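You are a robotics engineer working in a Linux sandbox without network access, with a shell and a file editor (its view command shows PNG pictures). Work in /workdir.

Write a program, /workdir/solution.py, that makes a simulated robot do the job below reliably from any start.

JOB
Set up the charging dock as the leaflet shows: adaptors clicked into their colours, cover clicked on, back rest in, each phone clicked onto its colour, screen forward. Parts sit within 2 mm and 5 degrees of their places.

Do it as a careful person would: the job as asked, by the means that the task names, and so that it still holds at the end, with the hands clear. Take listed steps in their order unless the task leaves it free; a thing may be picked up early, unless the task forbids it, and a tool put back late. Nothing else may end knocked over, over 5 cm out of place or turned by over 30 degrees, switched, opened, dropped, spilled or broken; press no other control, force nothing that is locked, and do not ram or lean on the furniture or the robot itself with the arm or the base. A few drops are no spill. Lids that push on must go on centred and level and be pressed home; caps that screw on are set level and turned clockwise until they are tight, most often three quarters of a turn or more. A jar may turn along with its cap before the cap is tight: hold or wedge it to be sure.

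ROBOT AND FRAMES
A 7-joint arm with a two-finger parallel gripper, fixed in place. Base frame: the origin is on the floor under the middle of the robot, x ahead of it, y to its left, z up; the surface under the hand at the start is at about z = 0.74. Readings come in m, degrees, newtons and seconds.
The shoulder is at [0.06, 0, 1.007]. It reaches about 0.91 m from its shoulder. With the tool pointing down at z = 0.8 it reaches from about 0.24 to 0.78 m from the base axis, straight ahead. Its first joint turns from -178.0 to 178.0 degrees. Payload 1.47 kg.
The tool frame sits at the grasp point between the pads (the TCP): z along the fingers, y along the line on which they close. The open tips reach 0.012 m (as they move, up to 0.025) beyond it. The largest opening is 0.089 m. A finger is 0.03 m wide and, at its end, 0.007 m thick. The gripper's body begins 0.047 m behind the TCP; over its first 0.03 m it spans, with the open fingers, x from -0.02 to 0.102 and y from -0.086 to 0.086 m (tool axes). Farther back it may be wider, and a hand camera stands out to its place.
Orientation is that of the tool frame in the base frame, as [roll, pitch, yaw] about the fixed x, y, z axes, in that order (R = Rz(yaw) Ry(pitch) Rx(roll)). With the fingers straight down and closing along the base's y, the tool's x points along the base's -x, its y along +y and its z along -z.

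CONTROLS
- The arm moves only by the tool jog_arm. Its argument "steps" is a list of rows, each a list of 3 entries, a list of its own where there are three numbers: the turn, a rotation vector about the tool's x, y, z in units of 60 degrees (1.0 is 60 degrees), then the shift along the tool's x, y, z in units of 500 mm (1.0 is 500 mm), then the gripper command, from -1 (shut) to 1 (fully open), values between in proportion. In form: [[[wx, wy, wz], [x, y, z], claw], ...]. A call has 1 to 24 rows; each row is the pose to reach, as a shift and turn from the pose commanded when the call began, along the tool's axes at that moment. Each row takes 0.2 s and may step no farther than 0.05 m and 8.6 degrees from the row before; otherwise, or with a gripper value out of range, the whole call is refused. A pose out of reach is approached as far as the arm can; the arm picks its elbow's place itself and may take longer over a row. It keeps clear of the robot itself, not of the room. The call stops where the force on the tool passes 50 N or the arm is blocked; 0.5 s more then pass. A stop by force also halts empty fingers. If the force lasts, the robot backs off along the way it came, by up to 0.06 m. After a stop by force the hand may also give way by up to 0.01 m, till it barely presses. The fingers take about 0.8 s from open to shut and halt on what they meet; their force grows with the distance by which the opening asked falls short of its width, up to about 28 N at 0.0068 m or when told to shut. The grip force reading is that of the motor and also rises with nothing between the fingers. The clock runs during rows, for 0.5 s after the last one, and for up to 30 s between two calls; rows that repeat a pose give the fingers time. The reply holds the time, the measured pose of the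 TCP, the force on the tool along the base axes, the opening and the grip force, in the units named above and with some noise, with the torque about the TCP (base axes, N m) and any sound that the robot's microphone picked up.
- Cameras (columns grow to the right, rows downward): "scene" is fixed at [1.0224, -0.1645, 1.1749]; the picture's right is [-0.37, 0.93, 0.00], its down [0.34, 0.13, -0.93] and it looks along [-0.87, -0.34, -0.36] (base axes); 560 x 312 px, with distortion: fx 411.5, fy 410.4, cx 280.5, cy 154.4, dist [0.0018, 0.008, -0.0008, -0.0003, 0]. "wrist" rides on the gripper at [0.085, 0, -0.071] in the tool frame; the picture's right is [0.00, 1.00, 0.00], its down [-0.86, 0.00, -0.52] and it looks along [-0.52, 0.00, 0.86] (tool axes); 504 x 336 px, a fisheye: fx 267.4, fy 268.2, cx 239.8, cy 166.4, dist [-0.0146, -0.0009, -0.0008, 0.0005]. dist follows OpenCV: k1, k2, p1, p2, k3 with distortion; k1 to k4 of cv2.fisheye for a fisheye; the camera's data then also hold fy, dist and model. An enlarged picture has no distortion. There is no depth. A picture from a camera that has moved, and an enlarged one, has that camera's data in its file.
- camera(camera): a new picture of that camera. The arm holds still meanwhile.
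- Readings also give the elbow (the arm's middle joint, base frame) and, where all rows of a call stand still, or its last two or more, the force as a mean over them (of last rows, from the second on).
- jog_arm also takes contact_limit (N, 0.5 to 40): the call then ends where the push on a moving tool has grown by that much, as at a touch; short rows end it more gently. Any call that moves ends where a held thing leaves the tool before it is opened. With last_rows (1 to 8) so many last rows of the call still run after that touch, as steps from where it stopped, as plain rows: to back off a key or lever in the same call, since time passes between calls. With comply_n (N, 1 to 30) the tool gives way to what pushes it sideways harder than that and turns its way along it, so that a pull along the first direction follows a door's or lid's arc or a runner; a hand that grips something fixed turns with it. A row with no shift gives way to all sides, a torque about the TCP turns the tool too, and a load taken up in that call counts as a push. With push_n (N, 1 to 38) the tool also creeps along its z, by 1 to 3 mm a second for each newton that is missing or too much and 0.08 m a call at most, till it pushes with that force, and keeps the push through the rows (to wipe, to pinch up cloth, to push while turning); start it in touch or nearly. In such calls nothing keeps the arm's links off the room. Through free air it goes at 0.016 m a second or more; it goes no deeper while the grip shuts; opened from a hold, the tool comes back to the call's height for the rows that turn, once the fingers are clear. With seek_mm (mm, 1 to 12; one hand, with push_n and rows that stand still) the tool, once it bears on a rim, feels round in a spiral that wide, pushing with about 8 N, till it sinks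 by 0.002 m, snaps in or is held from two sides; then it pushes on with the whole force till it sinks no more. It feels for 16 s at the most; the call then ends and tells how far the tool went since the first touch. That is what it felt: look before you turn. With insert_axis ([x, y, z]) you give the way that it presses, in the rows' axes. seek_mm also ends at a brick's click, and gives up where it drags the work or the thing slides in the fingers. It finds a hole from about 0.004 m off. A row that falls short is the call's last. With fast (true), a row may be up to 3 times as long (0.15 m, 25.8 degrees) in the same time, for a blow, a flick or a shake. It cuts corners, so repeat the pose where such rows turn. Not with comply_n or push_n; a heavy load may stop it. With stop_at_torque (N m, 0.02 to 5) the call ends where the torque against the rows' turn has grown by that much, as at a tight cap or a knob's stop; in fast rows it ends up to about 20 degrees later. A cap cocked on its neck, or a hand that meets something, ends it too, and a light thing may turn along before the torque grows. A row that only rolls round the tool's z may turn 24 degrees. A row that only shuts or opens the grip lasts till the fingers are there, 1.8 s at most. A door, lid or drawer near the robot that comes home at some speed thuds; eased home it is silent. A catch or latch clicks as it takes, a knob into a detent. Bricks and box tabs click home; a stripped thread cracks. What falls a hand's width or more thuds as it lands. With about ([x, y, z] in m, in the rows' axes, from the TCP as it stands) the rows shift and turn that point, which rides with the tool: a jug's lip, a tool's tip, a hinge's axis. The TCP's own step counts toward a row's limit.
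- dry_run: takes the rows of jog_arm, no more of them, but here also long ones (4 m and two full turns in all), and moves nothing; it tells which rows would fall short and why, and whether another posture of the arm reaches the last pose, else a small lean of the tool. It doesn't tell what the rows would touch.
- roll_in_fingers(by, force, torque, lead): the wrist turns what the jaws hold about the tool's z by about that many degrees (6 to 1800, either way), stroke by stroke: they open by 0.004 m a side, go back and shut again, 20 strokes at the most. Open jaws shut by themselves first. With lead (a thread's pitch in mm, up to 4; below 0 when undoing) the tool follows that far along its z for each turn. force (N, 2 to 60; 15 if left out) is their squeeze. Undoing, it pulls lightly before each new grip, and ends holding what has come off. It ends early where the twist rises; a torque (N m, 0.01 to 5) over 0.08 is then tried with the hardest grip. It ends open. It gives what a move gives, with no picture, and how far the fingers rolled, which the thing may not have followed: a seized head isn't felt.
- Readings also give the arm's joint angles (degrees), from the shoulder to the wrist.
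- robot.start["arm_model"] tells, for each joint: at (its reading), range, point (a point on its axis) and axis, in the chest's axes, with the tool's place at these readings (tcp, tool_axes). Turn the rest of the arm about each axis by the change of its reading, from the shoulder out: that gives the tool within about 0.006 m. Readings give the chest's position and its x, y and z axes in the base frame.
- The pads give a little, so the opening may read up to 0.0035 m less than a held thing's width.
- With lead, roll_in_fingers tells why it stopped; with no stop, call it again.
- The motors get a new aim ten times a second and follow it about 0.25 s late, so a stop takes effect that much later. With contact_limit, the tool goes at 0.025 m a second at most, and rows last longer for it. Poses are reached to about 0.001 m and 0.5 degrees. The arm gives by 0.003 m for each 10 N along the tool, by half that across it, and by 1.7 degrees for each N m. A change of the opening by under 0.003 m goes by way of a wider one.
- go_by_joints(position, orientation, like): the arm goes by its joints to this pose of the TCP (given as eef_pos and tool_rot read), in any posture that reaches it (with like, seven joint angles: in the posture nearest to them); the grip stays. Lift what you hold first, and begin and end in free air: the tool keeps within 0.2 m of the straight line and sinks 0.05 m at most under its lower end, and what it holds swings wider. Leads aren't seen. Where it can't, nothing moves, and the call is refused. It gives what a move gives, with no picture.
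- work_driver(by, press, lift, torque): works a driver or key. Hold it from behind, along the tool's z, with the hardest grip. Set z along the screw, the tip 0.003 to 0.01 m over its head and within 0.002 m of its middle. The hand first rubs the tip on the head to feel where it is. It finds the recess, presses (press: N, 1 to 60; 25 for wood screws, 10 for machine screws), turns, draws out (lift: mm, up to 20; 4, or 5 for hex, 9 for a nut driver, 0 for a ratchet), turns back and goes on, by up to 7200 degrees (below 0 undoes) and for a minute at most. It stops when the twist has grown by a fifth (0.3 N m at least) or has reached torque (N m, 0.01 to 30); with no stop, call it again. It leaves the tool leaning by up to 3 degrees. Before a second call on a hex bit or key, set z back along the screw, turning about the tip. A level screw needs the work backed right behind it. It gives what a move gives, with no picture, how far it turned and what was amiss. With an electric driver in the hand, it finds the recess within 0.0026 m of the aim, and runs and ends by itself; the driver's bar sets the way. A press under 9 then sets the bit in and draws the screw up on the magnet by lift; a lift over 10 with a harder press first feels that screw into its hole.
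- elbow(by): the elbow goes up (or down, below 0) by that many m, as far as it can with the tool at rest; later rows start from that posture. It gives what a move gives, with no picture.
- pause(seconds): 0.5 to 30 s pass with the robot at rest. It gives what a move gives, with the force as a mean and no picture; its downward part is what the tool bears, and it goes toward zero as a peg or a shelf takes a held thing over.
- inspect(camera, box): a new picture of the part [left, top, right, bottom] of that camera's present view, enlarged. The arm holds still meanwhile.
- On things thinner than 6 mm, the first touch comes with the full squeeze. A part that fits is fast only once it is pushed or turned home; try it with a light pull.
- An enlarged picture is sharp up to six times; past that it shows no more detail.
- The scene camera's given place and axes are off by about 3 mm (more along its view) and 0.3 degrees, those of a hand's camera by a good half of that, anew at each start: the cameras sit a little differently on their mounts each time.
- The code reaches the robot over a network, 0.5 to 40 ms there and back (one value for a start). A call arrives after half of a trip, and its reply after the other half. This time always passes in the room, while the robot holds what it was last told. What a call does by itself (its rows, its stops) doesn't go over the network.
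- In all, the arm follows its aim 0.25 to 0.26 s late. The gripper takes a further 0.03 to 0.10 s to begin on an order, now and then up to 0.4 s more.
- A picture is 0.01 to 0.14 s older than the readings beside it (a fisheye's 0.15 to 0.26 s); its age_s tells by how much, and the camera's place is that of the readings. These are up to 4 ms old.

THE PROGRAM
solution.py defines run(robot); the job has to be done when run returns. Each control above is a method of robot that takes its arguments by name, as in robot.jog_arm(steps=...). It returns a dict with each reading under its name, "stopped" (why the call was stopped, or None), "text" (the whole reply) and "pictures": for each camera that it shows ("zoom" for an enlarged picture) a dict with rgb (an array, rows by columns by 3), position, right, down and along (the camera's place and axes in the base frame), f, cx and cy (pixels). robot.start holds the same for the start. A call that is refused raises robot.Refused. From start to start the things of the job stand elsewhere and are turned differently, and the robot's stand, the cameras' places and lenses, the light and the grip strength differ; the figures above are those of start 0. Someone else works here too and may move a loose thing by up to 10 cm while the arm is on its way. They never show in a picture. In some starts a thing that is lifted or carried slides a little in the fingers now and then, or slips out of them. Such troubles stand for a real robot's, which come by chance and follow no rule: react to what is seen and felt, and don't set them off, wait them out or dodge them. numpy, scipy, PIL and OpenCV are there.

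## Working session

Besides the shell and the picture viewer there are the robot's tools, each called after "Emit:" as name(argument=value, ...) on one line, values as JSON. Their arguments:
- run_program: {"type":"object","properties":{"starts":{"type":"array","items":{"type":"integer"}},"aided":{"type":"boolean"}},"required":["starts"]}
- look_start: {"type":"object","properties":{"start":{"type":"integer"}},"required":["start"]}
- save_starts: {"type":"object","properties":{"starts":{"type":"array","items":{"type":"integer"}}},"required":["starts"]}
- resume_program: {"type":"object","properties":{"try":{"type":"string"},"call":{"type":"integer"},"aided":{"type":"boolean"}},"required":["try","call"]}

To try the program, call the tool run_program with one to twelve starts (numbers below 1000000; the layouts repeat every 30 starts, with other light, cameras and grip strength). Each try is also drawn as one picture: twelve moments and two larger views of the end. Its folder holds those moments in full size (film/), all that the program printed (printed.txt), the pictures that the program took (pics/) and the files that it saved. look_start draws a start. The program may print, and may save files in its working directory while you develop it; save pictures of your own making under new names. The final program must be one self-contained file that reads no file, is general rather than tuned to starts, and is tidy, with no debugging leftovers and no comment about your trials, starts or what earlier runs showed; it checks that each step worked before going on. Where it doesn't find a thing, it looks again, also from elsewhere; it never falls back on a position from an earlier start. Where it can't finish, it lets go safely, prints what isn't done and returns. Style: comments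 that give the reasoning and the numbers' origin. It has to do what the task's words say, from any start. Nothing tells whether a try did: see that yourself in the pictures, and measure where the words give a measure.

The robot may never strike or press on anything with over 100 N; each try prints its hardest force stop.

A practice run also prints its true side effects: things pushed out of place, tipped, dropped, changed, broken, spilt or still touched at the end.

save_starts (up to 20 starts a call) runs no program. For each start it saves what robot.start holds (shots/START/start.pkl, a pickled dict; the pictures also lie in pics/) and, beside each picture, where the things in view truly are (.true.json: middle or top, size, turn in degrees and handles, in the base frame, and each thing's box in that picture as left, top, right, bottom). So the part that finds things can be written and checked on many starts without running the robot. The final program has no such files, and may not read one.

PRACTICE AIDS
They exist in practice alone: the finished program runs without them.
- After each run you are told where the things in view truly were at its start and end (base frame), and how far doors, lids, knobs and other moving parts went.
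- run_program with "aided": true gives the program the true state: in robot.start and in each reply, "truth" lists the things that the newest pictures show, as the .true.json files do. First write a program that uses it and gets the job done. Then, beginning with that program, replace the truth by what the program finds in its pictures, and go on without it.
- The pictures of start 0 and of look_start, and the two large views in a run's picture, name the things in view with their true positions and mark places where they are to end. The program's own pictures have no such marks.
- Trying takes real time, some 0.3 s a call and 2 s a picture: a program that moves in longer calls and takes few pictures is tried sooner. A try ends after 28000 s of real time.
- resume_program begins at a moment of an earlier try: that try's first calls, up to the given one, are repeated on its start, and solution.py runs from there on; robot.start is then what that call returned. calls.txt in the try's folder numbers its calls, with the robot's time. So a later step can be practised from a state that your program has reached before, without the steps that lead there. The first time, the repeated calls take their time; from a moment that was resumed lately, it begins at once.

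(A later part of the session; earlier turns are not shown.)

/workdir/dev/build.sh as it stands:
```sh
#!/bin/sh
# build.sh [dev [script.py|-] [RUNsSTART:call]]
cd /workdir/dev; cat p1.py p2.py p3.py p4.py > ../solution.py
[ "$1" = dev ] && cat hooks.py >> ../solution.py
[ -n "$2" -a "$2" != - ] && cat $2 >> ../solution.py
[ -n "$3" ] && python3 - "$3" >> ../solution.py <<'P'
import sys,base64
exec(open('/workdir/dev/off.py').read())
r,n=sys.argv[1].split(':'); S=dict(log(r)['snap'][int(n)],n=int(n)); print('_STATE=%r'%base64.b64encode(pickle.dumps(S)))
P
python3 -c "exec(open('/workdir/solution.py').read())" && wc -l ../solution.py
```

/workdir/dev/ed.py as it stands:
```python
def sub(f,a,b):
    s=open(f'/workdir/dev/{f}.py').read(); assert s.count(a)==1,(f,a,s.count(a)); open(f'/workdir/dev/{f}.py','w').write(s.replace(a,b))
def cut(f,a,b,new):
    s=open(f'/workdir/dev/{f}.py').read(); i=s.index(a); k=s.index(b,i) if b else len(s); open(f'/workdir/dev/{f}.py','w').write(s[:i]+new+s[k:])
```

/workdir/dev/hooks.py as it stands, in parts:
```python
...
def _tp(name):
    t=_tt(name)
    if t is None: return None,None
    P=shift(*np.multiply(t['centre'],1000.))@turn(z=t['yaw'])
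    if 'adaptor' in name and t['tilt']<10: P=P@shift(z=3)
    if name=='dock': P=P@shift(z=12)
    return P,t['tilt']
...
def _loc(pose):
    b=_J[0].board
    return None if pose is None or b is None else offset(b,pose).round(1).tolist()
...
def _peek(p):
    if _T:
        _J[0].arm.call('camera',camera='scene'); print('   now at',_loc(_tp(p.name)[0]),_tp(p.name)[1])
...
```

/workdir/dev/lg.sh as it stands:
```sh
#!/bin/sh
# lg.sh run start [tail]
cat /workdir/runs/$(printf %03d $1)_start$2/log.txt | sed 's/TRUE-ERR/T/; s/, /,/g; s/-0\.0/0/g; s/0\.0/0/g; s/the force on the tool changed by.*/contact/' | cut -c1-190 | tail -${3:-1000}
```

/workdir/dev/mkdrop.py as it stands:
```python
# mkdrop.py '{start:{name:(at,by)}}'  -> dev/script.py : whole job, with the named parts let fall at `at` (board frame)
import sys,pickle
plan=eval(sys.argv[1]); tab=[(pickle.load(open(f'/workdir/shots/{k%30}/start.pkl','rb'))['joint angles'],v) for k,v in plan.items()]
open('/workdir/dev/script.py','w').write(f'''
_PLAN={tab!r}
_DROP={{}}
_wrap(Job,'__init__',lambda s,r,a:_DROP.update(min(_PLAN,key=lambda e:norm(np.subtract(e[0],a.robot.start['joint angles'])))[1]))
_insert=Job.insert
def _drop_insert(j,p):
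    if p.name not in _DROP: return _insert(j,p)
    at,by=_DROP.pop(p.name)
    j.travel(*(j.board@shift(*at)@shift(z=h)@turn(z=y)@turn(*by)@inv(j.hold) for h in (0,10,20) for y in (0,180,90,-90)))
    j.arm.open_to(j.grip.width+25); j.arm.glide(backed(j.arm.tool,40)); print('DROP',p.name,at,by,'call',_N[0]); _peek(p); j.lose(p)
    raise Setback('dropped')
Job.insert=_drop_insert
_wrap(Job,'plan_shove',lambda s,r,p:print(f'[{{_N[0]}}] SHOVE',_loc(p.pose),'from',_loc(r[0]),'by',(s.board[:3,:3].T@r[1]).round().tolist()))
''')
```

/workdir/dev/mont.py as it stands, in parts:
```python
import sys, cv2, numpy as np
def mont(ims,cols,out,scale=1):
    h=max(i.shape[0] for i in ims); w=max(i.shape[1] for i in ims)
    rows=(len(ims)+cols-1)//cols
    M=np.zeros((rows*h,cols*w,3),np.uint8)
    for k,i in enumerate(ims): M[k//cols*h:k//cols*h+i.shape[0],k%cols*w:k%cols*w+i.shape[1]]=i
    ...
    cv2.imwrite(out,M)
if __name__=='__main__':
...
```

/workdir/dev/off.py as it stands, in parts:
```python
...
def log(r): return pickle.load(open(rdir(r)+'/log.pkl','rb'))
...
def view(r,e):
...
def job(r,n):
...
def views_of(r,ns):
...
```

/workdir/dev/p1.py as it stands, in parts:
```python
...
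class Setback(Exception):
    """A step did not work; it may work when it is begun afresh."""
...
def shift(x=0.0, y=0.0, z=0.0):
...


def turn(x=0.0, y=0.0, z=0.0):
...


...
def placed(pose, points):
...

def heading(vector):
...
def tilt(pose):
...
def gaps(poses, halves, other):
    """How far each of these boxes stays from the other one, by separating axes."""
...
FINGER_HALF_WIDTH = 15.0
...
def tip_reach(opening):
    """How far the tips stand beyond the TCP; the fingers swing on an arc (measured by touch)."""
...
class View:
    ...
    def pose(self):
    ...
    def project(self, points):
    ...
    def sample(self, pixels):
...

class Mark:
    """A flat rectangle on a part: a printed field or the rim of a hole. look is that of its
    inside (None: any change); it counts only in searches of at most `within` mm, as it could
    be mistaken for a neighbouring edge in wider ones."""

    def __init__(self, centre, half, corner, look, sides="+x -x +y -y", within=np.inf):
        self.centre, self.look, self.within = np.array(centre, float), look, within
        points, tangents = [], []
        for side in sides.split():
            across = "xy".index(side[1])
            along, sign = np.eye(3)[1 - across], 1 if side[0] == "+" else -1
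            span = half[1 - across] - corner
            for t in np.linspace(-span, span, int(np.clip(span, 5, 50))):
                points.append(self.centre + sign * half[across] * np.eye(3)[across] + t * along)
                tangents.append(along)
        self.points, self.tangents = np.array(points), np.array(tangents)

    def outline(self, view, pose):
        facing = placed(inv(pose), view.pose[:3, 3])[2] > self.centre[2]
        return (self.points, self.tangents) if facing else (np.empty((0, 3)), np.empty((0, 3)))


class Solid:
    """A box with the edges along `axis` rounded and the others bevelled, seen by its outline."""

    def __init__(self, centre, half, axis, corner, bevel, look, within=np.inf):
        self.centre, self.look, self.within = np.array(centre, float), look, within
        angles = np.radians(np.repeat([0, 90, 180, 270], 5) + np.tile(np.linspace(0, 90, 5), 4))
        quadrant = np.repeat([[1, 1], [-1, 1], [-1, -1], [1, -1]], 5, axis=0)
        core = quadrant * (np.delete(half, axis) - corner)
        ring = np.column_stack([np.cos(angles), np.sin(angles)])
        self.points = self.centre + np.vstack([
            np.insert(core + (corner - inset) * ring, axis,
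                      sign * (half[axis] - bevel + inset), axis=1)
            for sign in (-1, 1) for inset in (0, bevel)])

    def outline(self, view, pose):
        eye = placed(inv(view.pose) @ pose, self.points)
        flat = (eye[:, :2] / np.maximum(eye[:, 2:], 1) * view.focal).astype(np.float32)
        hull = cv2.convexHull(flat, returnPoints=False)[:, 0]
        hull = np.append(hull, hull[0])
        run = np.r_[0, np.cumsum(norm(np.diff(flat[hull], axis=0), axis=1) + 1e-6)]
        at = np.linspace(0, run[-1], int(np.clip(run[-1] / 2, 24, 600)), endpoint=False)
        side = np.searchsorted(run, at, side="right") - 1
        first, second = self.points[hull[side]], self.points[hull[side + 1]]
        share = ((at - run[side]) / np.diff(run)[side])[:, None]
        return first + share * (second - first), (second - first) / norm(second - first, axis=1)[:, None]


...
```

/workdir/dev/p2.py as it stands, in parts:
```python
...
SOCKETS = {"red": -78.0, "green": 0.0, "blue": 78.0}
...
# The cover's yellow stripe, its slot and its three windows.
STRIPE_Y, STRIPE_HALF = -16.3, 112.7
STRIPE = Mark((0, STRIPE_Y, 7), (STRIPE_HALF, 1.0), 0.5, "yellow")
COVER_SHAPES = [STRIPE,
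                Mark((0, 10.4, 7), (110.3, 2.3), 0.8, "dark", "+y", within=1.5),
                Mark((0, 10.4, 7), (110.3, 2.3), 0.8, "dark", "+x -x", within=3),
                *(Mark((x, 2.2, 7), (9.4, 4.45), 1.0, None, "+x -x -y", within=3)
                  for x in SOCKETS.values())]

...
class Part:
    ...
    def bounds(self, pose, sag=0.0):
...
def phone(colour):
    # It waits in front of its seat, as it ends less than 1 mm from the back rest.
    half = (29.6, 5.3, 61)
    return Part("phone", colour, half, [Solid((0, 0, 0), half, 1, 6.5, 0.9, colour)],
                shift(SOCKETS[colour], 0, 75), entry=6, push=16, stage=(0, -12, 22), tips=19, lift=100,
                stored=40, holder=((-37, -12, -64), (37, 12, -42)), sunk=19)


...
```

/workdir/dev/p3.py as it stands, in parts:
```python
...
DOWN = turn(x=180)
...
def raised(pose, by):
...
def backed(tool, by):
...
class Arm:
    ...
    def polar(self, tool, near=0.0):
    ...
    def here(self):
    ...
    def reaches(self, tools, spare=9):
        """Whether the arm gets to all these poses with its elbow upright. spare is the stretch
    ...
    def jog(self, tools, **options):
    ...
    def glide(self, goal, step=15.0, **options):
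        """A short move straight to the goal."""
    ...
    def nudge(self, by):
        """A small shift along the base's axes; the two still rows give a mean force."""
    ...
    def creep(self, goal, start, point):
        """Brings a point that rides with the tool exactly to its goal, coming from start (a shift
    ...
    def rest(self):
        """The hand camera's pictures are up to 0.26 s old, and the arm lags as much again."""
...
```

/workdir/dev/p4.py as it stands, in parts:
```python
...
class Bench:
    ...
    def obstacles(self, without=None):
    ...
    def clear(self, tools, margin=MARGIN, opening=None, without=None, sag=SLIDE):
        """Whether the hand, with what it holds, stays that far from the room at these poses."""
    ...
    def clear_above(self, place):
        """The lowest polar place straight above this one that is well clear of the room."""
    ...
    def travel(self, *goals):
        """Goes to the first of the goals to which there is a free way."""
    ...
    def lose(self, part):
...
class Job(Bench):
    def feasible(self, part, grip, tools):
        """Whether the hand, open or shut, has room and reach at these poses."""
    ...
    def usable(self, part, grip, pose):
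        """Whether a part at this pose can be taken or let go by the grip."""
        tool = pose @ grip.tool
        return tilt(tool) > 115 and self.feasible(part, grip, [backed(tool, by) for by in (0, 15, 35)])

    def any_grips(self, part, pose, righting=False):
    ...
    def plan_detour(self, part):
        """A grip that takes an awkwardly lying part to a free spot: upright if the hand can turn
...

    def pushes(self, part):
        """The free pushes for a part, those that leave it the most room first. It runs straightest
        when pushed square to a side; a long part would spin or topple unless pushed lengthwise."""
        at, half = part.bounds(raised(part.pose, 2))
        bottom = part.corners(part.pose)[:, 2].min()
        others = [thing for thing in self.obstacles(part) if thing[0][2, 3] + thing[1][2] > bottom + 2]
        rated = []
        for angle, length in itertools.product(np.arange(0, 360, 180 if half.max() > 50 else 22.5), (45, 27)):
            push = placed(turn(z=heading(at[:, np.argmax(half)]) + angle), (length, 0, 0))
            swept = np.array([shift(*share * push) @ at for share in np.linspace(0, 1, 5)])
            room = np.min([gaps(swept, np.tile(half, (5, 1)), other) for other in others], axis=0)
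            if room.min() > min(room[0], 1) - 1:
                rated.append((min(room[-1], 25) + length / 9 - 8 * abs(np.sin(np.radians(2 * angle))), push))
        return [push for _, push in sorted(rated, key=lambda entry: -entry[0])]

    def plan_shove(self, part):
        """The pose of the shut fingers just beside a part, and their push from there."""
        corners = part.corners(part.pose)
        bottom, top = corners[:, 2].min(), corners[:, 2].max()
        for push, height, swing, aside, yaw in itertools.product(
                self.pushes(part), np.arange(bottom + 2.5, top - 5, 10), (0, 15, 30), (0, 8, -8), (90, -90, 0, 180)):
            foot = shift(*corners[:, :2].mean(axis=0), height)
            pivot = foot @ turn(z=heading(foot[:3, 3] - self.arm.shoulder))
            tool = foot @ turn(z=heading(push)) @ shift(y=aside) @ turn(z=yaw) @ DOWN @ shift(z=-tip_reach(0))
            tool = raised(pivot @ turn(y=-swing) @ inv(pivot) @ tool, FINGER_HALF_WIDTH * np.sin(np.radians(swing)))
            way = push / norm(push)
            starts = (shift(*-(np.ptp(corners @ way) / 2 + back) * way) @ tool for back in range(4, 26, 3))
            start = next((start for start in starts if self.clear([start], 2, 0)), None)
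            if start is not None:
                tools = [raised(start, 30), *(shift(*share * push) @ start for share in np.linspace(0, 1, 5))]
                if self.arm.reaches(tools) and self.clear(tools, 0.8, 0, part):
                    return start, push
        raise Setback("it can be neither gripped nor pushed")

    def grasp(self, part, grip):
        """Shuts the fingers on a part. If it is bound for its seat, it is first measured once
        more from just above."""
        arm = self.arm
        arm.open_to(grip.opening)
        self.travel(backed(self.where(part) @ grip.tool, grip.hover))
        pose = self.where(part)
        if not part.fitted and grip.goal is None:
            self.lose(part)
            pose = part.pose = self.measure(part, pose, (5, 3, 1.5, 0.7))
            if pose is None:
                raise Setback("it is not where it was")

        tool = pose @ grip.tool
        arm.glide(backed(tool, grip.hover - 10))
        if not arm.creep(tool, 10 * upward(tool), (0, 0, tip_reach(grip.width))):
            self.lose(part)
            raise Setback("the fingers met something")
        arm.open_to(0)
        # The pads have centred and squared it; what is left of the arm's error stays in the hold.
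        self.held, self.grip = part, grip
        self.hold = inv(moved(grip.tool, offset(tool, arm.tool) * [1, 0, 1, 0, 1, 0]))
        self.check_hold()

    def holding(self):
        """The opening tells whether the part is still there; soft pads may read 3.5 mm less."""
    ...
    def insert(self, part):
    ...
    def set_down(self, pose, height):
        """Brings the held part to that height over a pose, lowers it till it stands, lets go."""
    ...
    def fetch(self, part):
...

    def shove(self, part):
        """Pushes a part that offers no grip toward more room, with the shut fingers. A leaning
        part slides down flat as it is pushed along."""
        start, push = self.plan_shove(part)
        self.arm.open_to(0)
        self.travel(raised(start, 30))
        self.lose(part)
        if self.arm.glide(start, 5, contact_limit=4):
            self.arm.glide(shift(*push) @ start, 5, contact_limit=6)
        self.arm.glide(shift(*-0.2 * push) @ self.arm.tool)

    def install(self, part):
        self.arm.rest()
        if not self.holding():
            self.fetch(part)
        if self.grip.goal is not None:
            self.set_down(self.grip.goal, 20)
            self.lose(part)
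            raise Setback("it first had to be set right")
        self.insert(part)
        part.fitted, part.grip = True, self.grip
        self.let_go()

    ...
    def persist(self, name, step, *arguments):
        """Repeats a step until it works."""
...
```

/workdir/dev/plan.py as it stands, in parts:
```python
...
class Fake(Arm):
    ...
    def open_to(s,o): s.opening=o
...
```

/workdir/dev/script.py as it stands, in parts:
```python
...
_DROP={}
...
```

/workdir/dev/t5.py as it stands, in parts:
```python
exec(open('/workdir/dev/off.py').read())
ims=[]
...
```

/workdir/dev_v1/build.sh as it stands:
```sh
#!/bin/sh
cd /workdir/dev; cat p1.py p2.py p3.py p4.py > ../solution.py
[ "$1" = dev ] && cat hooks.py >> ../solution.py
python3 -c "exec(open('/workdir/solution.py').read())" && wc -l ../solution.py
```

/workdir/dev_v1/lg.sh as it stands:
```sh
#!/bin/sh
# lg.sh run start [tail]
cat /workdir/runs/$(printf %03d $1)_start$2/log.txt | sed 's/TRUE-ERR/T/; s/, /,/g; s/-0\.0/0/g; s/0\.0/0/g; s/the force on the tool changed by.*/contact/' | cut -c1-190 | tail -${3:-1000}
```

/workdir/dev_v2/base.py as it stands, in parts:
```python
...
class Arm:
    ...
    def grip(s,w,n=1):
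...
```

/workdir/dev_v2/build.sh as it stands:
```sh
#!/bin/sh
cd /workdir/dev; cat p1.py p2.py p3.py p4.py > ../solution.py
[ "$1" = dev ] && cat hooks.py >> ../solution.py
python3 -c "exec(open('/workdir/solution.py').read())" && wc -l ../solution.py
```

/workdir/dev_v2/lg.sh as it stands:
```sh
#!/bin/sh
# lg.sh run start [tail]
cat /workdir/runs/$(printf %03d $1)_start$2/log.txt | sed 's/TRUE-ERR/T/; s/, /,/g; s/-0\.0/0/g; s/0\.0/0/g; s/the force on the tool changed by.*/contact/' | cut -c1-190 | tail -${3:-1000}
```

View /workdir/dev/a.png

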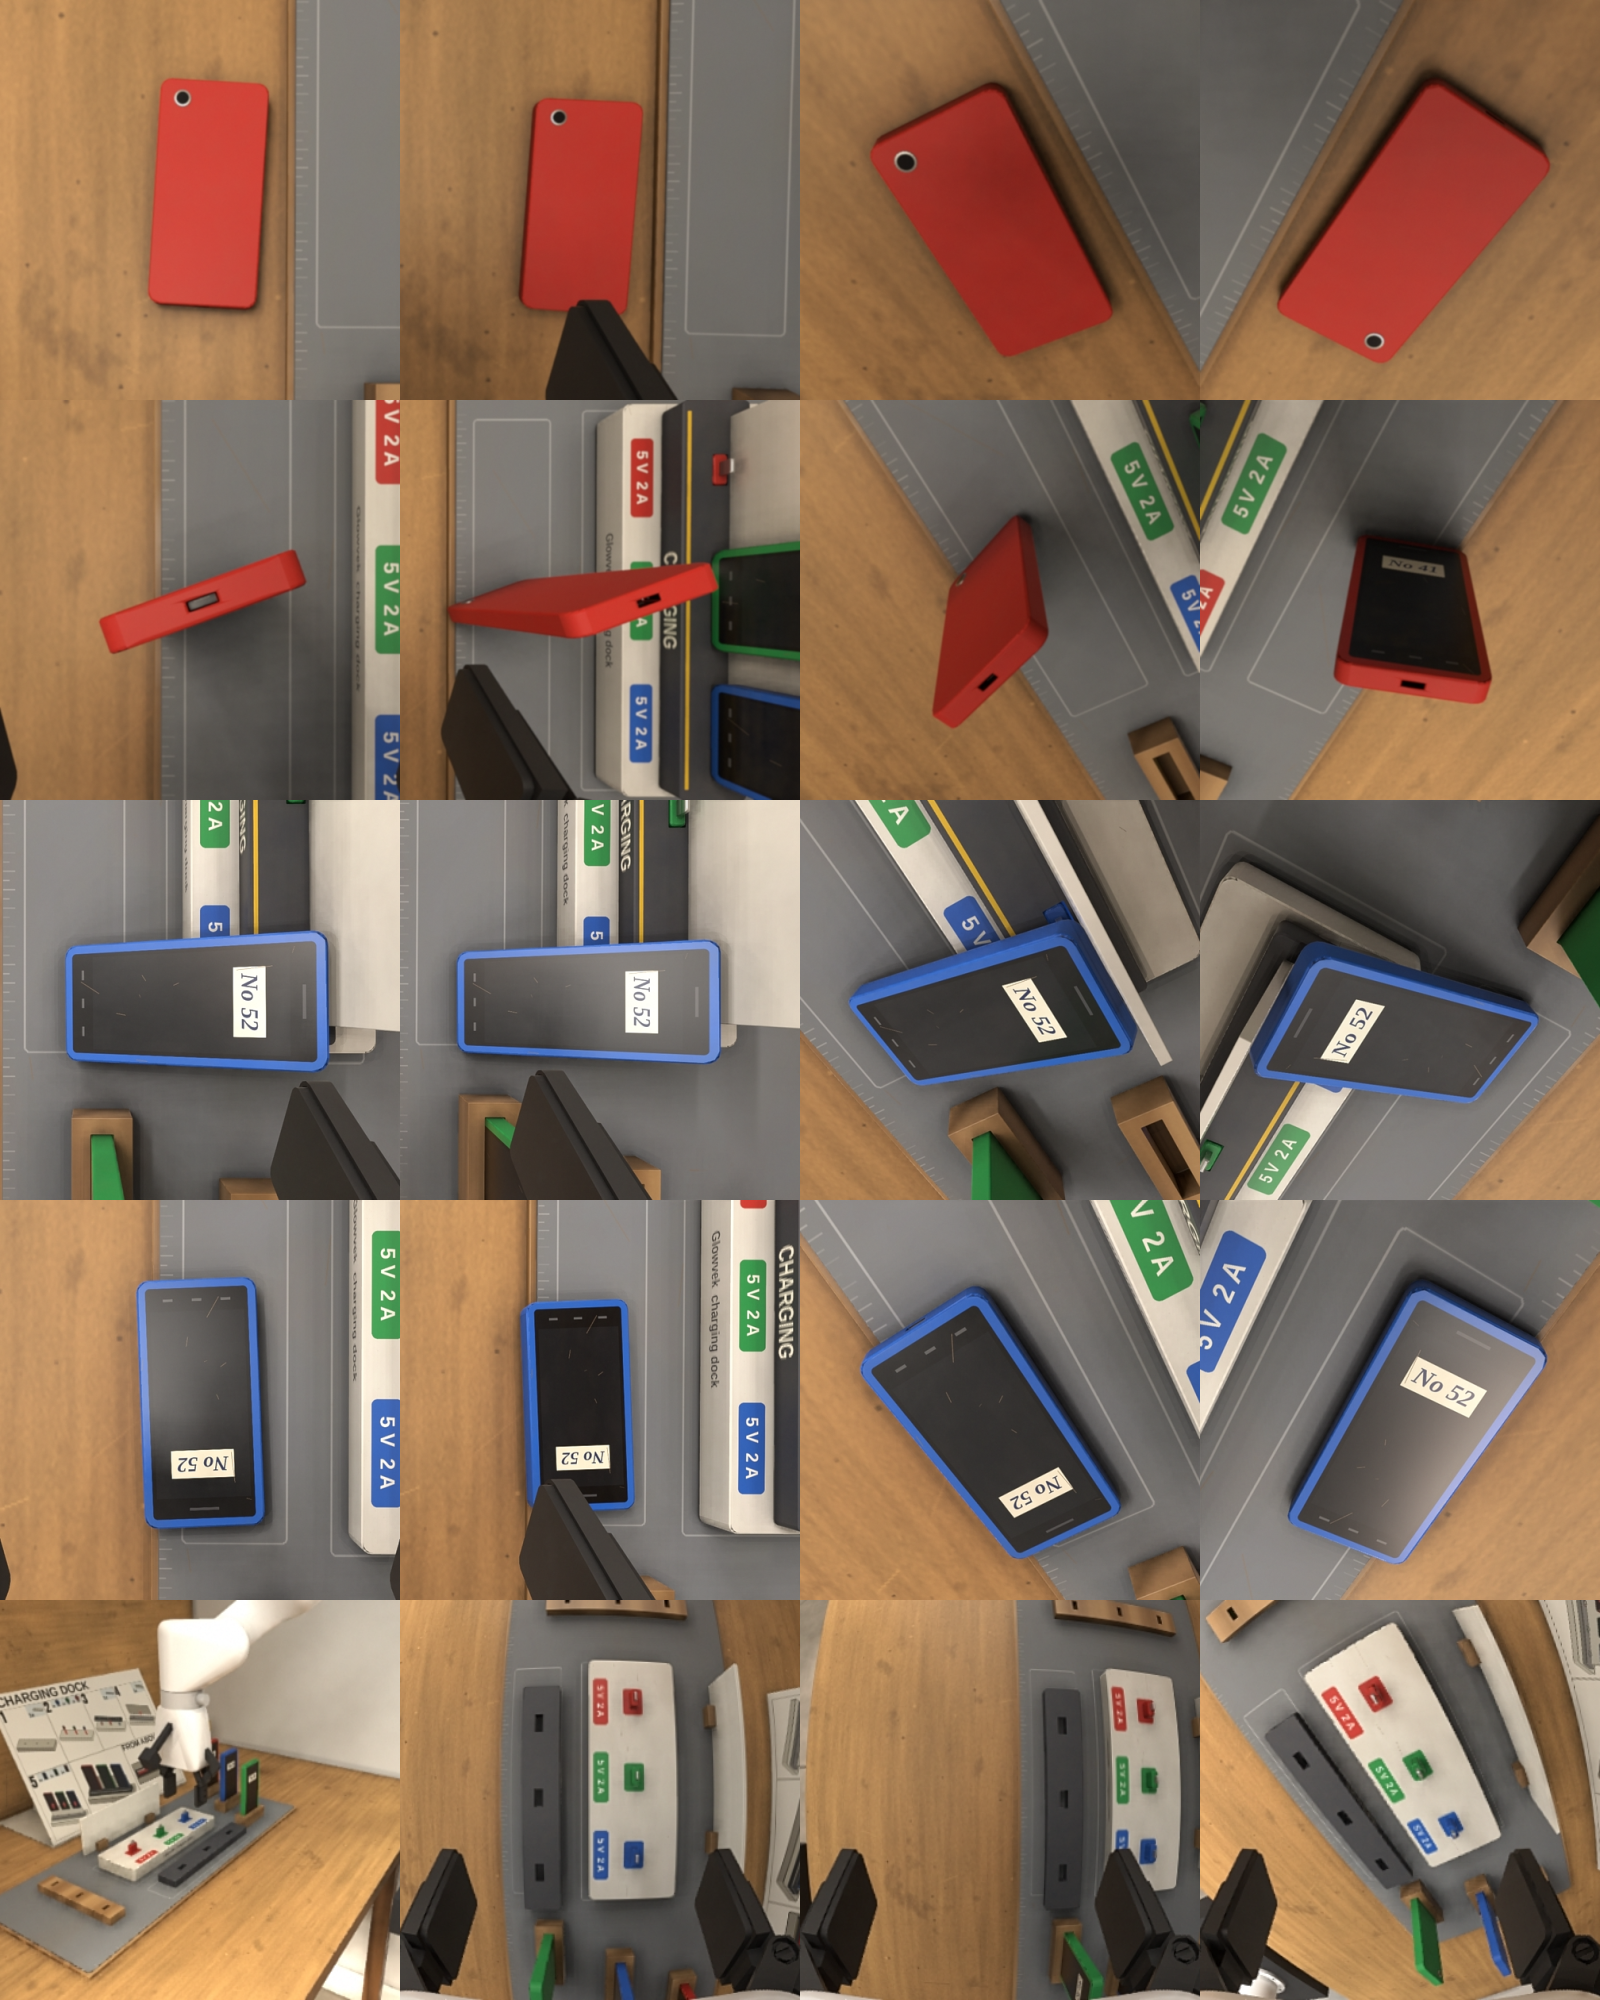

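```bash
cd /workdir && cat > dev/e1.py <<'E'
exec(open('/workdir/dev/ed.py').read())
cut('p4','    def pushes(self, part):','    def grasp(self','''    def pushes(self, part):
        """The free pushes for a part, those that leave it the most room first. It runs straightest
        when pushed square to a side. A long part would spin if pushed otherwise, and a leaning one
        would topple if pushed far across."""
        at, half = part.bounds(raised(part.pose, 2))
        bottom = part.corners(part.pose)[:, 2].min()
        others = [thing for thing in self.obstacles(part) if thing[0][2, 3] + thing[1][2] > bottom + 2]
        if half.max() > 50:
            choices = [(90, 27), (270, 27), *itertools.product((0, 180), (45, 27))]
        else:
            choices = itertools.product(np.arange(0, 360, 22.5), (45, 27))
        rated = []
        for angle, length in choices:
            push = placed(turn(z=heading(at[:, np.argmax(half)]) + angle), (length, 0, 0))
            swept = np.array([shift(*share * push) @ at for share in np.linspace(0, 1, 5)])
            room = np.min([gaps(swept, np.tile(half, (5, 1)), other) for other in others], axis=0)
            if room.min() > min(room[0], 1) - 1:
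                rated.append((min(room[-1], 25) + length / 9 - 8 * abs(np.sin(np.radians(2 * angle))), push))
        return [push for _, push in sorted(rated, key=lambda entry: -entry[0])]

    def plan_shove(self, part):
        """The pose of the shut fingers just beside a part, and their push from there."""
        corners = part.corners(part.pose)
        heights = np.arange(corners[:, 2].min() + 2.5, corners[:, 2].max() - 5, 4)
        for push, height, swing, aside, yaw in itertools.product(
                self.pushes(part), heights, (0, 15, 30), (0, 8, -8), (90, -90, 0, 180)):
            foot, way = shift(*corners[:, :2].mean(axis=0), height), push / norm(push)
            pivot = foot @ turn(z=heading(foot[:3, 3] - self.arm.shoulder))
            tool = foot @ turn(z=heading(way)) @ shift(y=aside) @ turn(z=yaw) @ DOWN @ shift(z=-tip_reach(0))
            tool = raised(pivot @ turn(y=-swing) @ inv(pivot) @ tool, FINGER_HALF_WIDTH * np.sin(np.radians(swing)))
            starts = (shift(*-(np.ptp(corners @ way) / 2 + back) * way) @ tool for back in range(4, 26, 2))
            start = next((start for start in starts if self.clear([start], 1.5, 0)), None)
            if start is not None:
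                tools = [raised(start, 30), *(shift(*share * push) @ start for share in np.linspace(0, 1, 5))]
                if self.arm.reaches(tools) and self.clear(tools, 0.8, 0, part):
                    return start, push
        raise Setback("it can be neither gripped nor pushed")

''')
cut('p4','    def shove(self, part):','    def install(','''    def shove(self, part):
        """Pushes a part that offers no grip toward more room, with the shut fingers. They leave
        upward, so that a leaning part falls where it is."""
        start, push = self.plan_shove(part)
        self.arm.open_to(0)
        self.travel(raised(start, 30))
        self.lose(part)
        if self.arm.glide(start, 5, contact_limit=4):
            self.arm.glide(shift(*push) @ start, 3, contact_limit=6)
        self.arm.glide(shift(*-0.1 * push) @ raised(self.arm.tool, 15), 5)

''')
E
python3 dev/e1.py; python3 dev/mkdrop.py '{5:{}}'; cat >> dev/script.py <<'E'
def _SCRIPT(j):
    p=j.cover; j.lose(p) if p.pose is not None else 0
    for at in (None,(10,-52,14),(0,-60,20),(0,-17,40),(0,24,36)):
        if at: _DROP[p.name]=(at,(0,0,0))
        def go():
            j.arm.rest()
            if not j.holding(): j.fetch(p)
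            if j.grip.goal is not None: j.set_down(j.grip.goal,20); j.lose(p); raise Setback('set right')
            if p.name in _DROP: j.insert(p)
        j.persist('cover',go); print('READY',_N[0])
TRIES=6
E
sh dev/build.sh dev script.py 36s5:333
```

```text
1629 ../solution.py
```

Emit:
resume_program(try="036_start5", call=333, aided=true)

```text
start 5: the program ran to its end; ended at 501 s after 80 calls; force stops 0; side effects: none; picture: runs/037_start5/film.png
truly, at the start (base frame, m): white back rest middle [0.696, 0.05, 0.784], turned -90.0 degrees; red adaptor middle [0.648, 0.265, 0.766], turned -90.0 degrees; green adaptor middle [0.528, 0.265, 0.766], turned -90.0 degrees; blue adaptor middle [0.588, 0.265, 0.766], turned -90.0 degrees; dark dock cover middle [0.588, 0.348, 0.755], turned -167.0 degrees; red cased phone middle [0.666, -0.219, 0.812], turned -90.0 degrees; green cased phone middle [0.51, -0.145, 0.812], turned -90.0 degrees; blue cased phone middle [0.588, -0.182, 0.812], turned -90.0 degrees; white charging dock middle [0.598, 0.05, 0.76], turned -90.0 degrees; grey work board middle [0.588, 0.05, 0.755], turned -90.0 degrees
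truly, at the end (base frame, m): white back rest middle [0.696, 0.05, 0.784], turned -90.0 degrees; red adaptor middle [0.598, 0.128, 0.776], turned -90.0 degrees; green adaptor middle [0.598, 0.051, 0.776], turned -90.0 degrees; blue adaptor middle [0.598, -0.028, 0.777], turned -90.0 degrees; dark dock cover middle [0.531, 0.031, 0.755], turned -91.0 degrees; red cased phone middle [0.666, -0.219, 0.812], turned -90.0 degrees; green cased phone middle [0.51, -0.145, 0.812], turned -90.0 degrees; blue cased phone middle [0.588, -0.182, 0.812], turned -90.0 degrees; white charging dock middle [0.598, 0.05, 0.76], turned -90.0 degrees; grey work board middle [0.588, 0.05, 0.755], turned -90.0 degrees; dock leaflet middle [0.853, 0.096, 0.873], turned -93.0 degrees
cover, attempt 1: there was no free grip
cover, attempt 2: there was no free grip
cover, attempt 3: it can be neither gripped nor pushed
cover, attempt 4: it can be neither gripped nor pushed
cover, attempt 5: it can be neither gripped nor pushed
cover, attempt 6: it can be neither gripped nor pushed
Traceback (most recent call last):
<run_path>.Setback: cover: no success in 6 attempts
calls 413 real 607
```

```bash
cd /workdir && sh dev/lg.sh 37 5 | cut -c1-190 | head -30; ls runs/037_start5/ runs/037_start5/film | head -30; tail -90 runs/037_start5/calls.txt | cut -c1-150 | head -40
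```

```text
[356] LOCATED dark cover views [341,346,356] [-21.5,-60.4,-4.9,44.0,0.1,-0.1] shares [0.96,0.96,0.92,0.34] T [0.3,-0.6,-0.2] tilt 44 vs 44 4s
[356] SHOVE [-21.5,-60.4,-4.9,44.0,0.1,-0.1] from [-21.5,-29.1,27.7,180,-0.1,0] by [0,-27.0,0]
    [360] stopped in row 9: contact
cover,attempt 1: there was no free grip
[384] LOCATED dark cover views [368,373,378,384] [-23.3,-66.6,-17.1,0,0,-0.6] shares [1.0,0.99,0.97,0.42] T [-0.5,0.2,-0.4,0,0,0.5] tilt 0 5s
[384] SHOVE [-23.3,-66.6,-17.1,0,0,-0.6] from [-159.3,-65.1,3.7,-128.0,-126.6,0] by [45.0,-1.0,0]
cover,attempt 2: there was no free grip
    [403] untwist [-7.4,7.7,20.6,107.7,-3.2,65.1,-45.7] -> [4.3,7.3,8.3,107.8,-1.3,65.0,-47.1]
[413] LOCATED dark cover views [397,407,413] [19.1,-66.8,-16.5,0,0,-0.6] shares [1.0,1.0,1.0,0.44] T [0,0.1,0.2,0,0,0.5] tilt 0 4s
cover,attempt 3: it can be neither gripped nor pushed
cover,attempt 4: it can be neither gripped nor pushed
cover,attempt 5: it can be neither gripped nor pushed
cover,attempt 6: it can be neither gripped nor pushed
Traceback (most recent call last):
  File "solution.py",line 1596,in run
    if _STATE: (_SCRIPT or _rest_of_job)(_resume(robot))
               ~~~~~~~~~~~~~~~~~~~~~~~~~^^^^^^^^^^^^^^^^
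  File "solution.py",line 1627,in _SCRIPT
    j.persist('cover',go); print('READY',_N[0])
    ~~~~~~~~~^^^^^^^^^^^^
  File "solution.py",line 1416,in persist
    raise Setback(f"{name}: no success in {TRIES} attempts")
<run_path>.Setback: cover: no success in 6 attempts
calls 413 real 607
runs/037_start5/:
calls.txt
film
film.png
log.pkl
log.txt
pics
printed.txt
solution.py

runs/037_start5/film:
00_0s.png
01_24s.png
02_47s.png
03_69s.png
04_102s.png
05_128s.png
06_180s.png
07_223s.png
08_275s.png
09_341s.png
10_423s.png
11_501s.png
324 380.1 s jog_arm
325 380.8 s jog_arm
326 381.9 s pause
327 381.9 s camera
328 384.4 s jog_arm
329 386.6 s jog_arm
330 387.3 s jog_arm
331 388.4 s pause
332 388.4 s camera
333 388.5 s inspect
334 389.5 s pause
335 390.7 s pause
336 393.8 s jog_arm
337 396.7 s jog_arm
338 398.4 s jog_arm
339 399.6 s pause
340 399.6 s camera
341 399.6 s inspect
342 401.2 s jog_arm
343 401.9 s jog_arm
344 403.1 s pause
345 403.1 s camera
346 403.1 s inspect
347 405.5 s jog_arm
348 406.2 s jog_arm
349 407.3 s pause
350 407.4 s camera
351 409.7 s jog_arm
352 411.9 s jog_arm
353 412.6 s jog_arm
354 413.7 s pause
355 413.7 s camera
356 413.8 s inspect
357 423.2 s jog_arm
358 424.9 s jog_arm
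359 426.6 s jog_arm
360 429.3 s jog_arm
361 430.6 s jog_arm
362 431.7 s pause
363 435.3 s jog_arm
```

```bash
cd /workdir && python3 dev/mkdrop.py '{5:{}}'; cat >> dev/script.py <<'E'
def _SCRIPT(j):
    p=j.cover; a=j.arm; P=j.board@shift(19.1,-66.8,-17)
    p.pose=P; a.open_to(0)
    for force,yaw,by in ((3,180,-15),(6,90,-15),(2,180,-15)):
        tool=p.pose@shift(0,-6,7)@turn(z=yaw)@DOWN@shift(z=-25.3)
        j.travel(raised(tool,25)); a.glide(raised(tool,6)); a.nudge((0,0,0)); f0=a.force
        a.glide(raised(tool,-3),2,contact_limit=2); print('touch',_loc(a.tool),a.force-f0)
        a.jog([shift(*j.board[:3,1]*by*k/5)@a.tool for k in range(6)],push_n=force); print('drag',_loc(a.tool),j.board[:3,:3].T@(a.force-f0),a.reply['text'][:200])
        a.glide(raised(a.tool,30)); _peek(p); p.pose=_tp(p.name)[0]
E
sh dev/build.sh dev script.py 37s5:413
```

```text
1627 ../solution.py
```

Emit:
resume_program(try="037_start5", call=413, aided=true)

```text
start 5: the program ran to its end; ended at 535 s after 24 calls; force stops 0; side effects: none; picture: runs/038_start5/film.png
truly, at the start (base frame, m): white back rest middle [0.696, 0.05, 0.784], turned -90.0 degrees; red adaptor middle [0.648, 0.265, 0.766], turned -90.0 degrees; green adaptor middle [0.528, 0.265, 0.766], turned -90.0 degrees; blue adaptor middle [0.588, 0.265, 0.766], turned -90.0 degrees; dark dock cover middle [0.588, 0.348, 0.755], turned -167.0 degrees; red cased phone middle [0.666, -0.219, 0.812], turned -90.0 degrees; green cased phone middle [0.51, -0.145, 0.812], turned -90.0 degrees; blue cased phone middle [0.588, -0.182, 0.812], turned -90.0 degrees; white charging dock middle [0.598, 0.05, 0.76], turned -90.0 degrees; grey work board middle [0.588, 0.05, 0.755],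 turned -90.0 degrees
truly, at the end (base frame, m): white back rest middle [0.696, 0.05, 0.784], turned -90.0 degrees; red adaptor middle [0.598, 0.128, 0.776], turned -90.0 degrees; green adaptor middle [0.598, 0.051, 0.776], turned -90.0 degrees; blue adaptor middle [0.598, -0.028, 0.777], turned -90.0 degrees; dark dock cover middle [0.531, 0.031, 0.755], turned -91.0 degrees; green cased phone middle [0.51, -0.145, 0.812], turned -90.0 degrees; white charging dock middle [0.598, 0.05, 0.76], turned -90.0 degrees; grey work board middle [0.588, 0.05, 0.755], turned -90.0 degrees; dock leaflet middle [0.853, 0.096, 0.873], turned -93.0 degrees
   now at [19.1, -66.9, -16.7, -0.0, 0.0, -1.2] 0
touch [18.5, -74.5, 14.5, 2.0, 179.8, -0.6] [-0.3  0.9  0.4]
drag [18.7, -89.5, 14.5, 2.1, 179.8, -0.5] [1.  0.5 4. ] t: 534.1
eef_pos: [0.5084, 0.0314, 0.7862]
tool_rot: [-179.7, 0.2, 88.8]
wrist_force: [0.7, -1.0, 3.9]
wrist_torque: [0.0, 0.0, 0.0]
grip_width: 0.0001
finger_force: 22.3
joint angles: [-0.9, 14.3, 4.
   now at [19.1, -66.9, -16.7, -0.0, 0.0, -1.2] 0
calls 437 real 145
```

```bash
cd /workdir
cat > dev/t6.py <<'E'
exec(open('/workdir/dev/off.py').read())
r='36s12'; j=job(r,435); p=j.phones[0]; p.pose=log(r)['loc'][-1]['pose']; a=j.arm
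v=views_of(r,[435])[0]; a.tool=v.tool; a.joints[6]=a.polar(a.tool)[3]
g=j.plan_detour(p); a.opening=g.opening; goal=backed(p.pose@g.tool,g.hover)
start,end=a.here(),a.polar(goal); print(start,end,a.reaches([goal],7))
out,over=j.clear_above(start),j.clear_above(end); print(out,over,j.clear(a.way(over,end,10),2,sag=0))
for rise in (0,60,120,200):
  for inward in (0,50,100):
    level=min(out[2],over[2])+rise; high=[np.r_[q[0]-inward,q[1],max(q[2],level),q[3:]] for q in (out,over)]; st=[out,*high,over]
    ac=np.vstack([a.way(x,y,10) for x,y in zip(st,st[1:])]); print(rise,inward,a.reaches(ac,5),j.clear(ac),[int(a.reaches([t],5)) for t in ac[::2]])
# phone faces, rectified
ims=[]
for r,k,n in (('36s3',1,497),('36s3',1,509),('36s12',-1,417),('36s12',-1,435),('36s3',-1,607)):
    L=[l for l in log(r)['loc'] if n in l['ns']][0]; v=views_of(r,[n])[0]; P=L['pose']
    s=np.sign(placed(inv(P),v.pose[:3,3])[1]); X,Z=np.meshgrid(np.arange(-35,35,.2),np.arange(66,-66,-.2))
    im=v.sample(v.project(placed(P,np.column_stack([X.ravel(),np.full(X.size,s*5.3),Z.ravel()]))).reshape(*X.shape,2))[...,::-1].astype(np.uint8).copy()
    for t in range(-60,61,10): cv2.line(im,(0,330-5*t),(8,330-5*t),(0,255,255)); cv2.putText(im,str(t),(10,334-5*t),0,.35,(0,255,255))
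    for t in range(-30,31,10): cv2.line(im,(175+5*t,0),(175+5*t,12),(0,255,255))
    cv2.putText(im,f'side {s:+.0f}',(130,340),0,.6,(0,255,255)); ims.append(im)
cv2.imwrite('dev/a.png',np.hstack(ims))
E
OMP_NUM_THREADS=1 python3 dev/t6.py
```

```text
[504.58  12.3  890.8   71.9    0.2    0.1 ] [490.85  17.38 811.3  104.83   0.   -30.  ] True
[504.58  12.3  890.8   71.9    0.2    0.1 ] [490.85  17.38 891.3  104.83   0.   -30.  ] False
0 0 True True [1, 1, 1, 1, 1]
0 50 True True [1, 1, 1, 1, 1, 1, 1, 1, 1, 1]
0 100 True True [1, 1, 1, 1, 1, 1, 1, 1, 1, 1, 1, 1, 1, 1, 1]
60 0 True True [1, 1, 1, 1, 1, 1, 1, 1, 1, 1, 1]
60 50 True True [1, 1, 1, 1, 1, 1, 1, 1, 1, 1, 1, 1]
60 100 True True [1, 1, 1, 1, 1, 1, 1, 1, 1, 1, 1, 1, 1, 1, 1, 1]
120 0 True True [1, 1, 1, 1, 1, 1, 1, 1, 1, 1, 1, 1, 1, 1, 1, 1, 1]
120 50 True True [1, 1, 1, 1, 1, 1, 1, 1, 1, 1, 1, 1, 1, 1, 1, 1, 1, 1]
120 100 True True [1, 1, 1, 1, 1, 1, 1, 1, 1, 1, 1, 1, 1, 1, 1, 1, 1, 1, 1, 1]
200 0 True True [1, 1, 1, 1, 1, 1, 1, 1, 1, 1, 1, 1, 1, 1, 1, 1, 1, 1, 1, 1, 1, 1, 1, 1, 1]
200 50 True True [1, 1, 1, 1, 1, 1, 1, 1, 1, 1, 1, 1, 1, 1, 1, 1, 1, 1, 1, 1, 1, 1, 1, 1, 1]
200 100 True True [1, 1, 1, 1, 1, 1, 1, 1, 1, 1, 1, 1, 1, 1, 1, 1, 1, 1, 1, 1, 1, 1, 1, 1, 1, 1, 1]
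```

View /workdir/dev/a.png

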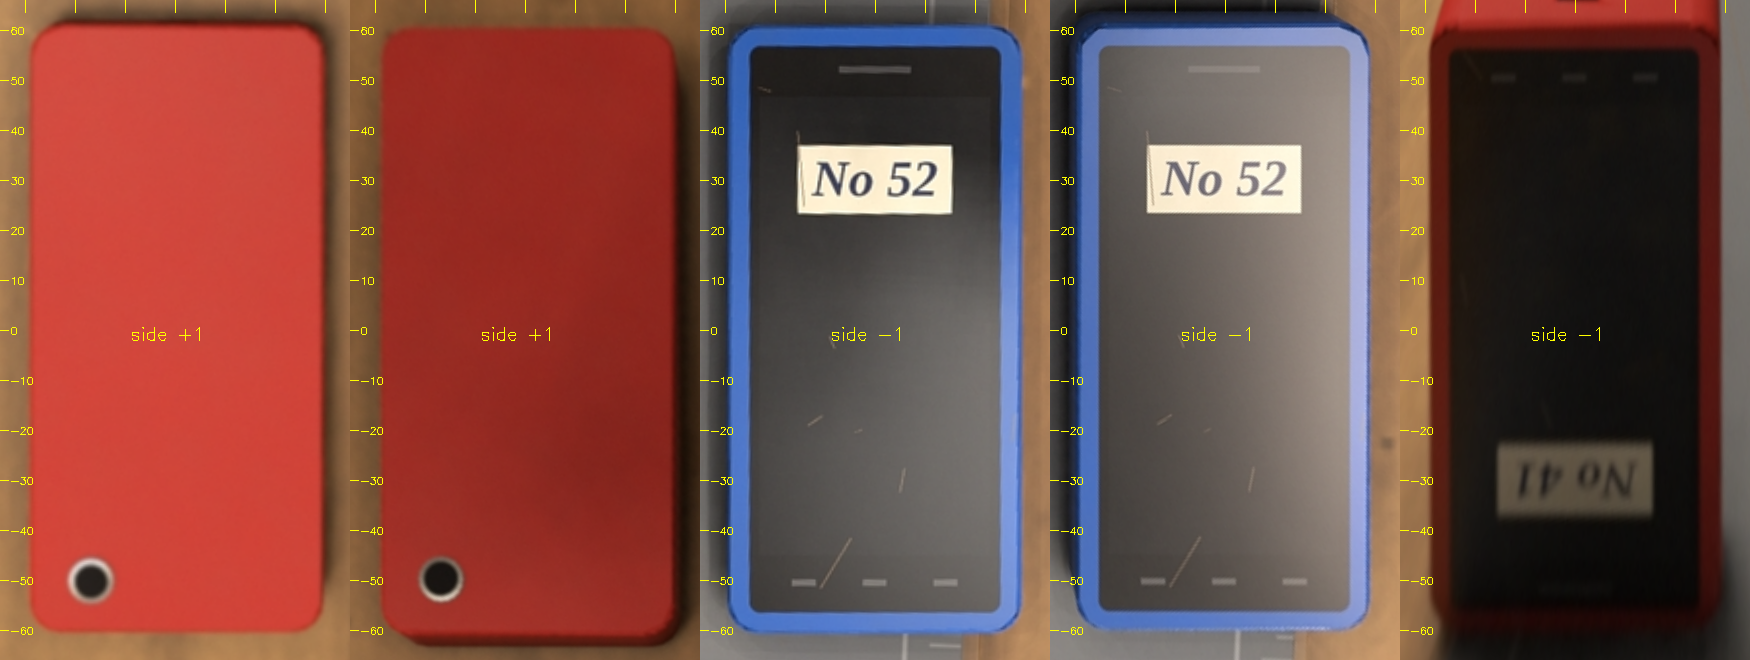

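```bash
cd /workdir && cat > dev/e1.py <<'E'
exec(open('/workdir/dev/ed.py').read())
cut('p1','class Mark:','class Solid:','''class Mark:
    """A flat rectangle on a part: a printed field or the rim of a hole. It faces up in the frame
    `face`. look is that of its inside (None: any change). It counts only in searches of at most
    `within` mm, as it could be mistaken for a neighbouring edge in wider ones."""

    def __init__(self, centre, half, corner, look, sides="+x -x +y -y", within=np.inf, face=np.eye(4)):
        frame, points, tangents = face @ shift(*centre), [], []
        for side in sides.split():
            across = "xy".index(side[1])
            along, sign = np.eye(3)[1 - across], 1 if side[0] == "+" else -1
            span = half[1 - across] - corner
            for t in np.linspace(-span, span, int(np.clip(span, 5, 50))):
                points.append(sign * half[across] * np.eye(3)[across] + t * along)
                tangents.append(along)
        self.points, self.tangents = placed(frame, points), placed(face, tangents)
        self.centre, self.normal, self.look, self.within = frame[:3, 3], frame[:3, 2], look, within

    def outline(self, view, pose):
        facing = (placed(inv(pose), view.pose[:3, 3]) - self.centre) @ self.normal > 0
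        return (self.points, self.tangents) if facing else (np.empty((0, 3)), np.empty((0, 3)))


''')
sub('p2','''                stored=40, holder=((-37, -12, -64), (37, 12, -42)), sunk=19)
''','''                stored=40, holder=((-37, -12, -64), (37, 12, -42)), sunk=19, telltales=(sticker, lens))
''')
sub('p2','''    half = (29.6, 5.3, 61)
''','''    half = (29.6, 5.3, 61)
    sticker = Mark((0, 30.3, half[1]), (15.5, 6.8), 0.5, "white", face=turn(x=90))
    lens = Mark((16.8, -50, half[1]), (3.4, 3.4), 2.4, "dark", face=turn(x=-90))
''')
sub('p2','''STRIPE_Y, STRIPE_HALF = -16.3, 112.7
''','''STRIPE_Y, STRIPE_HALF = -16.3, 112.7
WINDOWS = [Mark((x, 2.2, 7), (9.4, 4.45), 1.0, None, "+x -x -y", within=3) for x in SOCKETS.values()]
''')
sub('p2','''                *(Mark((x, 2.2, 7), (9.4, 4.45), 1.0, None, "+x -x -y", within=3)
                  for x in SOCKETS.values())]''','''                *WINDOWS]''')
sub('p4','''        return tilt(tool) > 115 and self.feasible(part, grip, [backed(tool, by) for by in (0, 15, 35)])
''','''        return (tilt(tool) > 115 and self.feasible(part, grip, [backed(tool, by) for by in (0, 15, 35)])
                and self.clear([raised(backed(tool, 35), by) for by in range(0, 120, 15)], 2.5, grip.opening, part))
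''')
cut('p4','    def plan_shove(self, part):','    def grasp(self','''    def beside(self, part, way):
        """Poses of the shut fingers just behind a part that is to be pushed this way."""
        corners = part.corners(part.pose)
        heights = np.arange(corners[:, 2].min() + 2.5, corners[:, 2].max() - 5, 4)
        for height, swing, aside, yaw in itertools.product(heights, (0, 15, 30), (0, 8, -8), (90, -90, 0, 180)):
            foot = shift(*corners[:, :2].mean(axis=0), height)
            pivot = foot @ turn(z=heading(foot[:3, 3] - self.arm.shoulder))
            tool = foot @ turn(z=heading(way)) @ shift(y=aside) @ turn(z=yaw) @ DOWN @ shift(z=-tip_reach(0))
            tool = raised(pivot @ turn(y=-swing) @ inv(pivot) @ tool, FINGER_HALF_WIDTH * np.sin(np.radians(swing)))
            starts = (shift(*-(np.ptp(corners @ way) / 2 + back) * way) @ tool for back in range(4, 26, 2))
            yield from itertools.islice((start for start in starts if self.clear([start], 1.5, 0)), 1)

    def hooked(self, part, way):
        """Poses of the shut fingers with one corner in a window of the level cover, which can so
        be drawn off a wall. Leant by 20 degrees along the way, the corner sinks in by 2.3 mm."""
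        windows = WINDOWS if part is self.cover and tilt(part.pose) < 15 else []
        for window, lean, yaw in itertools.product(windows[1:] + windows[:1], (25, -25), (90, -90)):
            tool = turn(z=heading(way)) @ turn(y=20) @ turn(z=yaw) @ DOWN @ turn(y=lean)
            tips = placed(tool, list(itertools.product((-15, 15), (-7.5, 7.5), [tip_reach(0)])))
            yield shift(*placed(part.pose, window.centre - [0, 0, 2.5]) + 2 * way - tips[tips[:, 2].argmin()]) @ tool

    def plan_shove(self, part):
        """A pose of the shut fingers at a part, and their push from there."""
        for push in self.pushes(part):
            way = push / norm(push)
            for start in itertools.chain(self.beside(part, way), self.hooked(part, way)):
                tools = [raised(start, 30), *(shift(*share * push) @ start for share in np.linspace(0, 1, 5))]
                if self.arm.reaches(tools) and self.clear(tools, 0.8, 0, part):
                    return start, push
        raise Setback("it can be neither gripped nor pushed")

''')
cut('p4','    def shove(self, part):','    def install(','''    def shove(self, part):
        """Pushes a part that offers no grip toward more room, with the shut fingers. They leave
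        upward, so that a leaning part falls where it is."""
        arm, (start, push) = self.arm, self.plan_shove(part)
        arm.open_to(0)
        self.travel(raised(start, 30))
        self.lose(part)
        arm.creep(start, (0, 0, 10), (0, 0, tip_reach(0)))
        arm.glide(shift(*push) @ arm.tool, 3, contact_limit=6)
        arm.glide(shift(*-0.1 * push) @ raised(arm.tool, 15), 5)

''')
E
python3 dev/e1.py; cat dev/reloc.py; OMP_NUM_THREADS=1 python3 dev/reloc.py 36s3 3 4 5 | tail; OMP_NUM_THREADS=1 python3 dev/reloc.py 36s12 3 4| tail -4
```

```text
exec(open('/workdir/dev/off.py').read())
# reloc.py RUN [k ...]: re-runs attitude() on logged sightings, draws overlays
r=sys.argv[1]; E=log(r)['loc']; ks=[int(k) for k in sys.argv[2:]]; ims=[]
for k,e in enumerate(E):
    if ks and k not in ks: continue
    p=PARTS[e['name']]; vs=views_of(r,e['ns']); sc=[]; f0=fit
    def spy(*a):
        x=f0(*a); sc.append((x[0],x[1],sum(np.sum(np.abs(misses(v,x[0],find_edges(v,[*p.shapes,*p.telltales],x[0],1,e['blockers'])))<.6*v.per_mm(x[0])) for v in vs))); return x
    fit=spy; t=time.time(); pose=attitude(p,list(zip(vs,e['outlines'])),e['centre'],e['blockers']); fit=f0
    sc.sort(key=lambda s:-s[2]); B=[l['board'] for l in log(r)['looks']][-1]; T=e['true']
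    c=placed(sc[0][0],(0,0,-3 if 'adaptor' in p.name else 0))
    print(k,e['name'],None if pose is None else offset(B,pose).round(1),[(int(s[2]),round(float(s[1]),2)) for s in sc[:4]],T and ((c-np.multiply(T['centre'],1000)).round(1),T['tilt'],round(tilt(sc[0][0]))),f'{time.time()-t:.0f}s')
    if ks:
        for v in vs: ims.append(overlay(v,[*p.shapes,*p.telltales],sc[0][0],.7,e['blockers']))
if ims: mont(ims,4,'/workdir/dev/a.png',0.7)
3 blue adaptor [  1.3 -83.8  -4.5   0.    0.  108.1] [(817, 0.87), (816, 0.87), (736, 0.87), (736, 0.87)] (array([ 0. , -0.1,  0.6]), 0, 1) 1s
4 red phone [  54.6 -188.2  -26.6   67.6  -71.8  -71.8] [(1614, 0.84), (1552, 0.85), (1552, 0.85), (1552, 0.84)] (array([-0.3, -0.5,  0.6]), 90, 90) 2s
5 red phone [  58.5 -183.1  -26.2   69.7  -68.6  -68.6] [(1376, 0.68), (1314, 0.68), (1314, 0.68), (1311, 0.68)] (array([-0.2, -0.3,  1. ]), 90, 90) 2s
3 blue phone [ 99.9 -49.2   6.4 -65.1  -0.3   0.7] [(1705, 0.86), (1588, 0.86), (1584, 0.86), (1584, 0.86)] (array([-0. , -0. ,  0.5]), 65, 65) 2s
4 blue phone [  54.5 -119.6  -18.9  -70.4   67.5  -67.5] [(1754, 0.86), (1596, 0.86), (1586, 0.86), (1584, 0.86)] (array([0.4, 0.1, 1.2]), 90, 90) 2s
```

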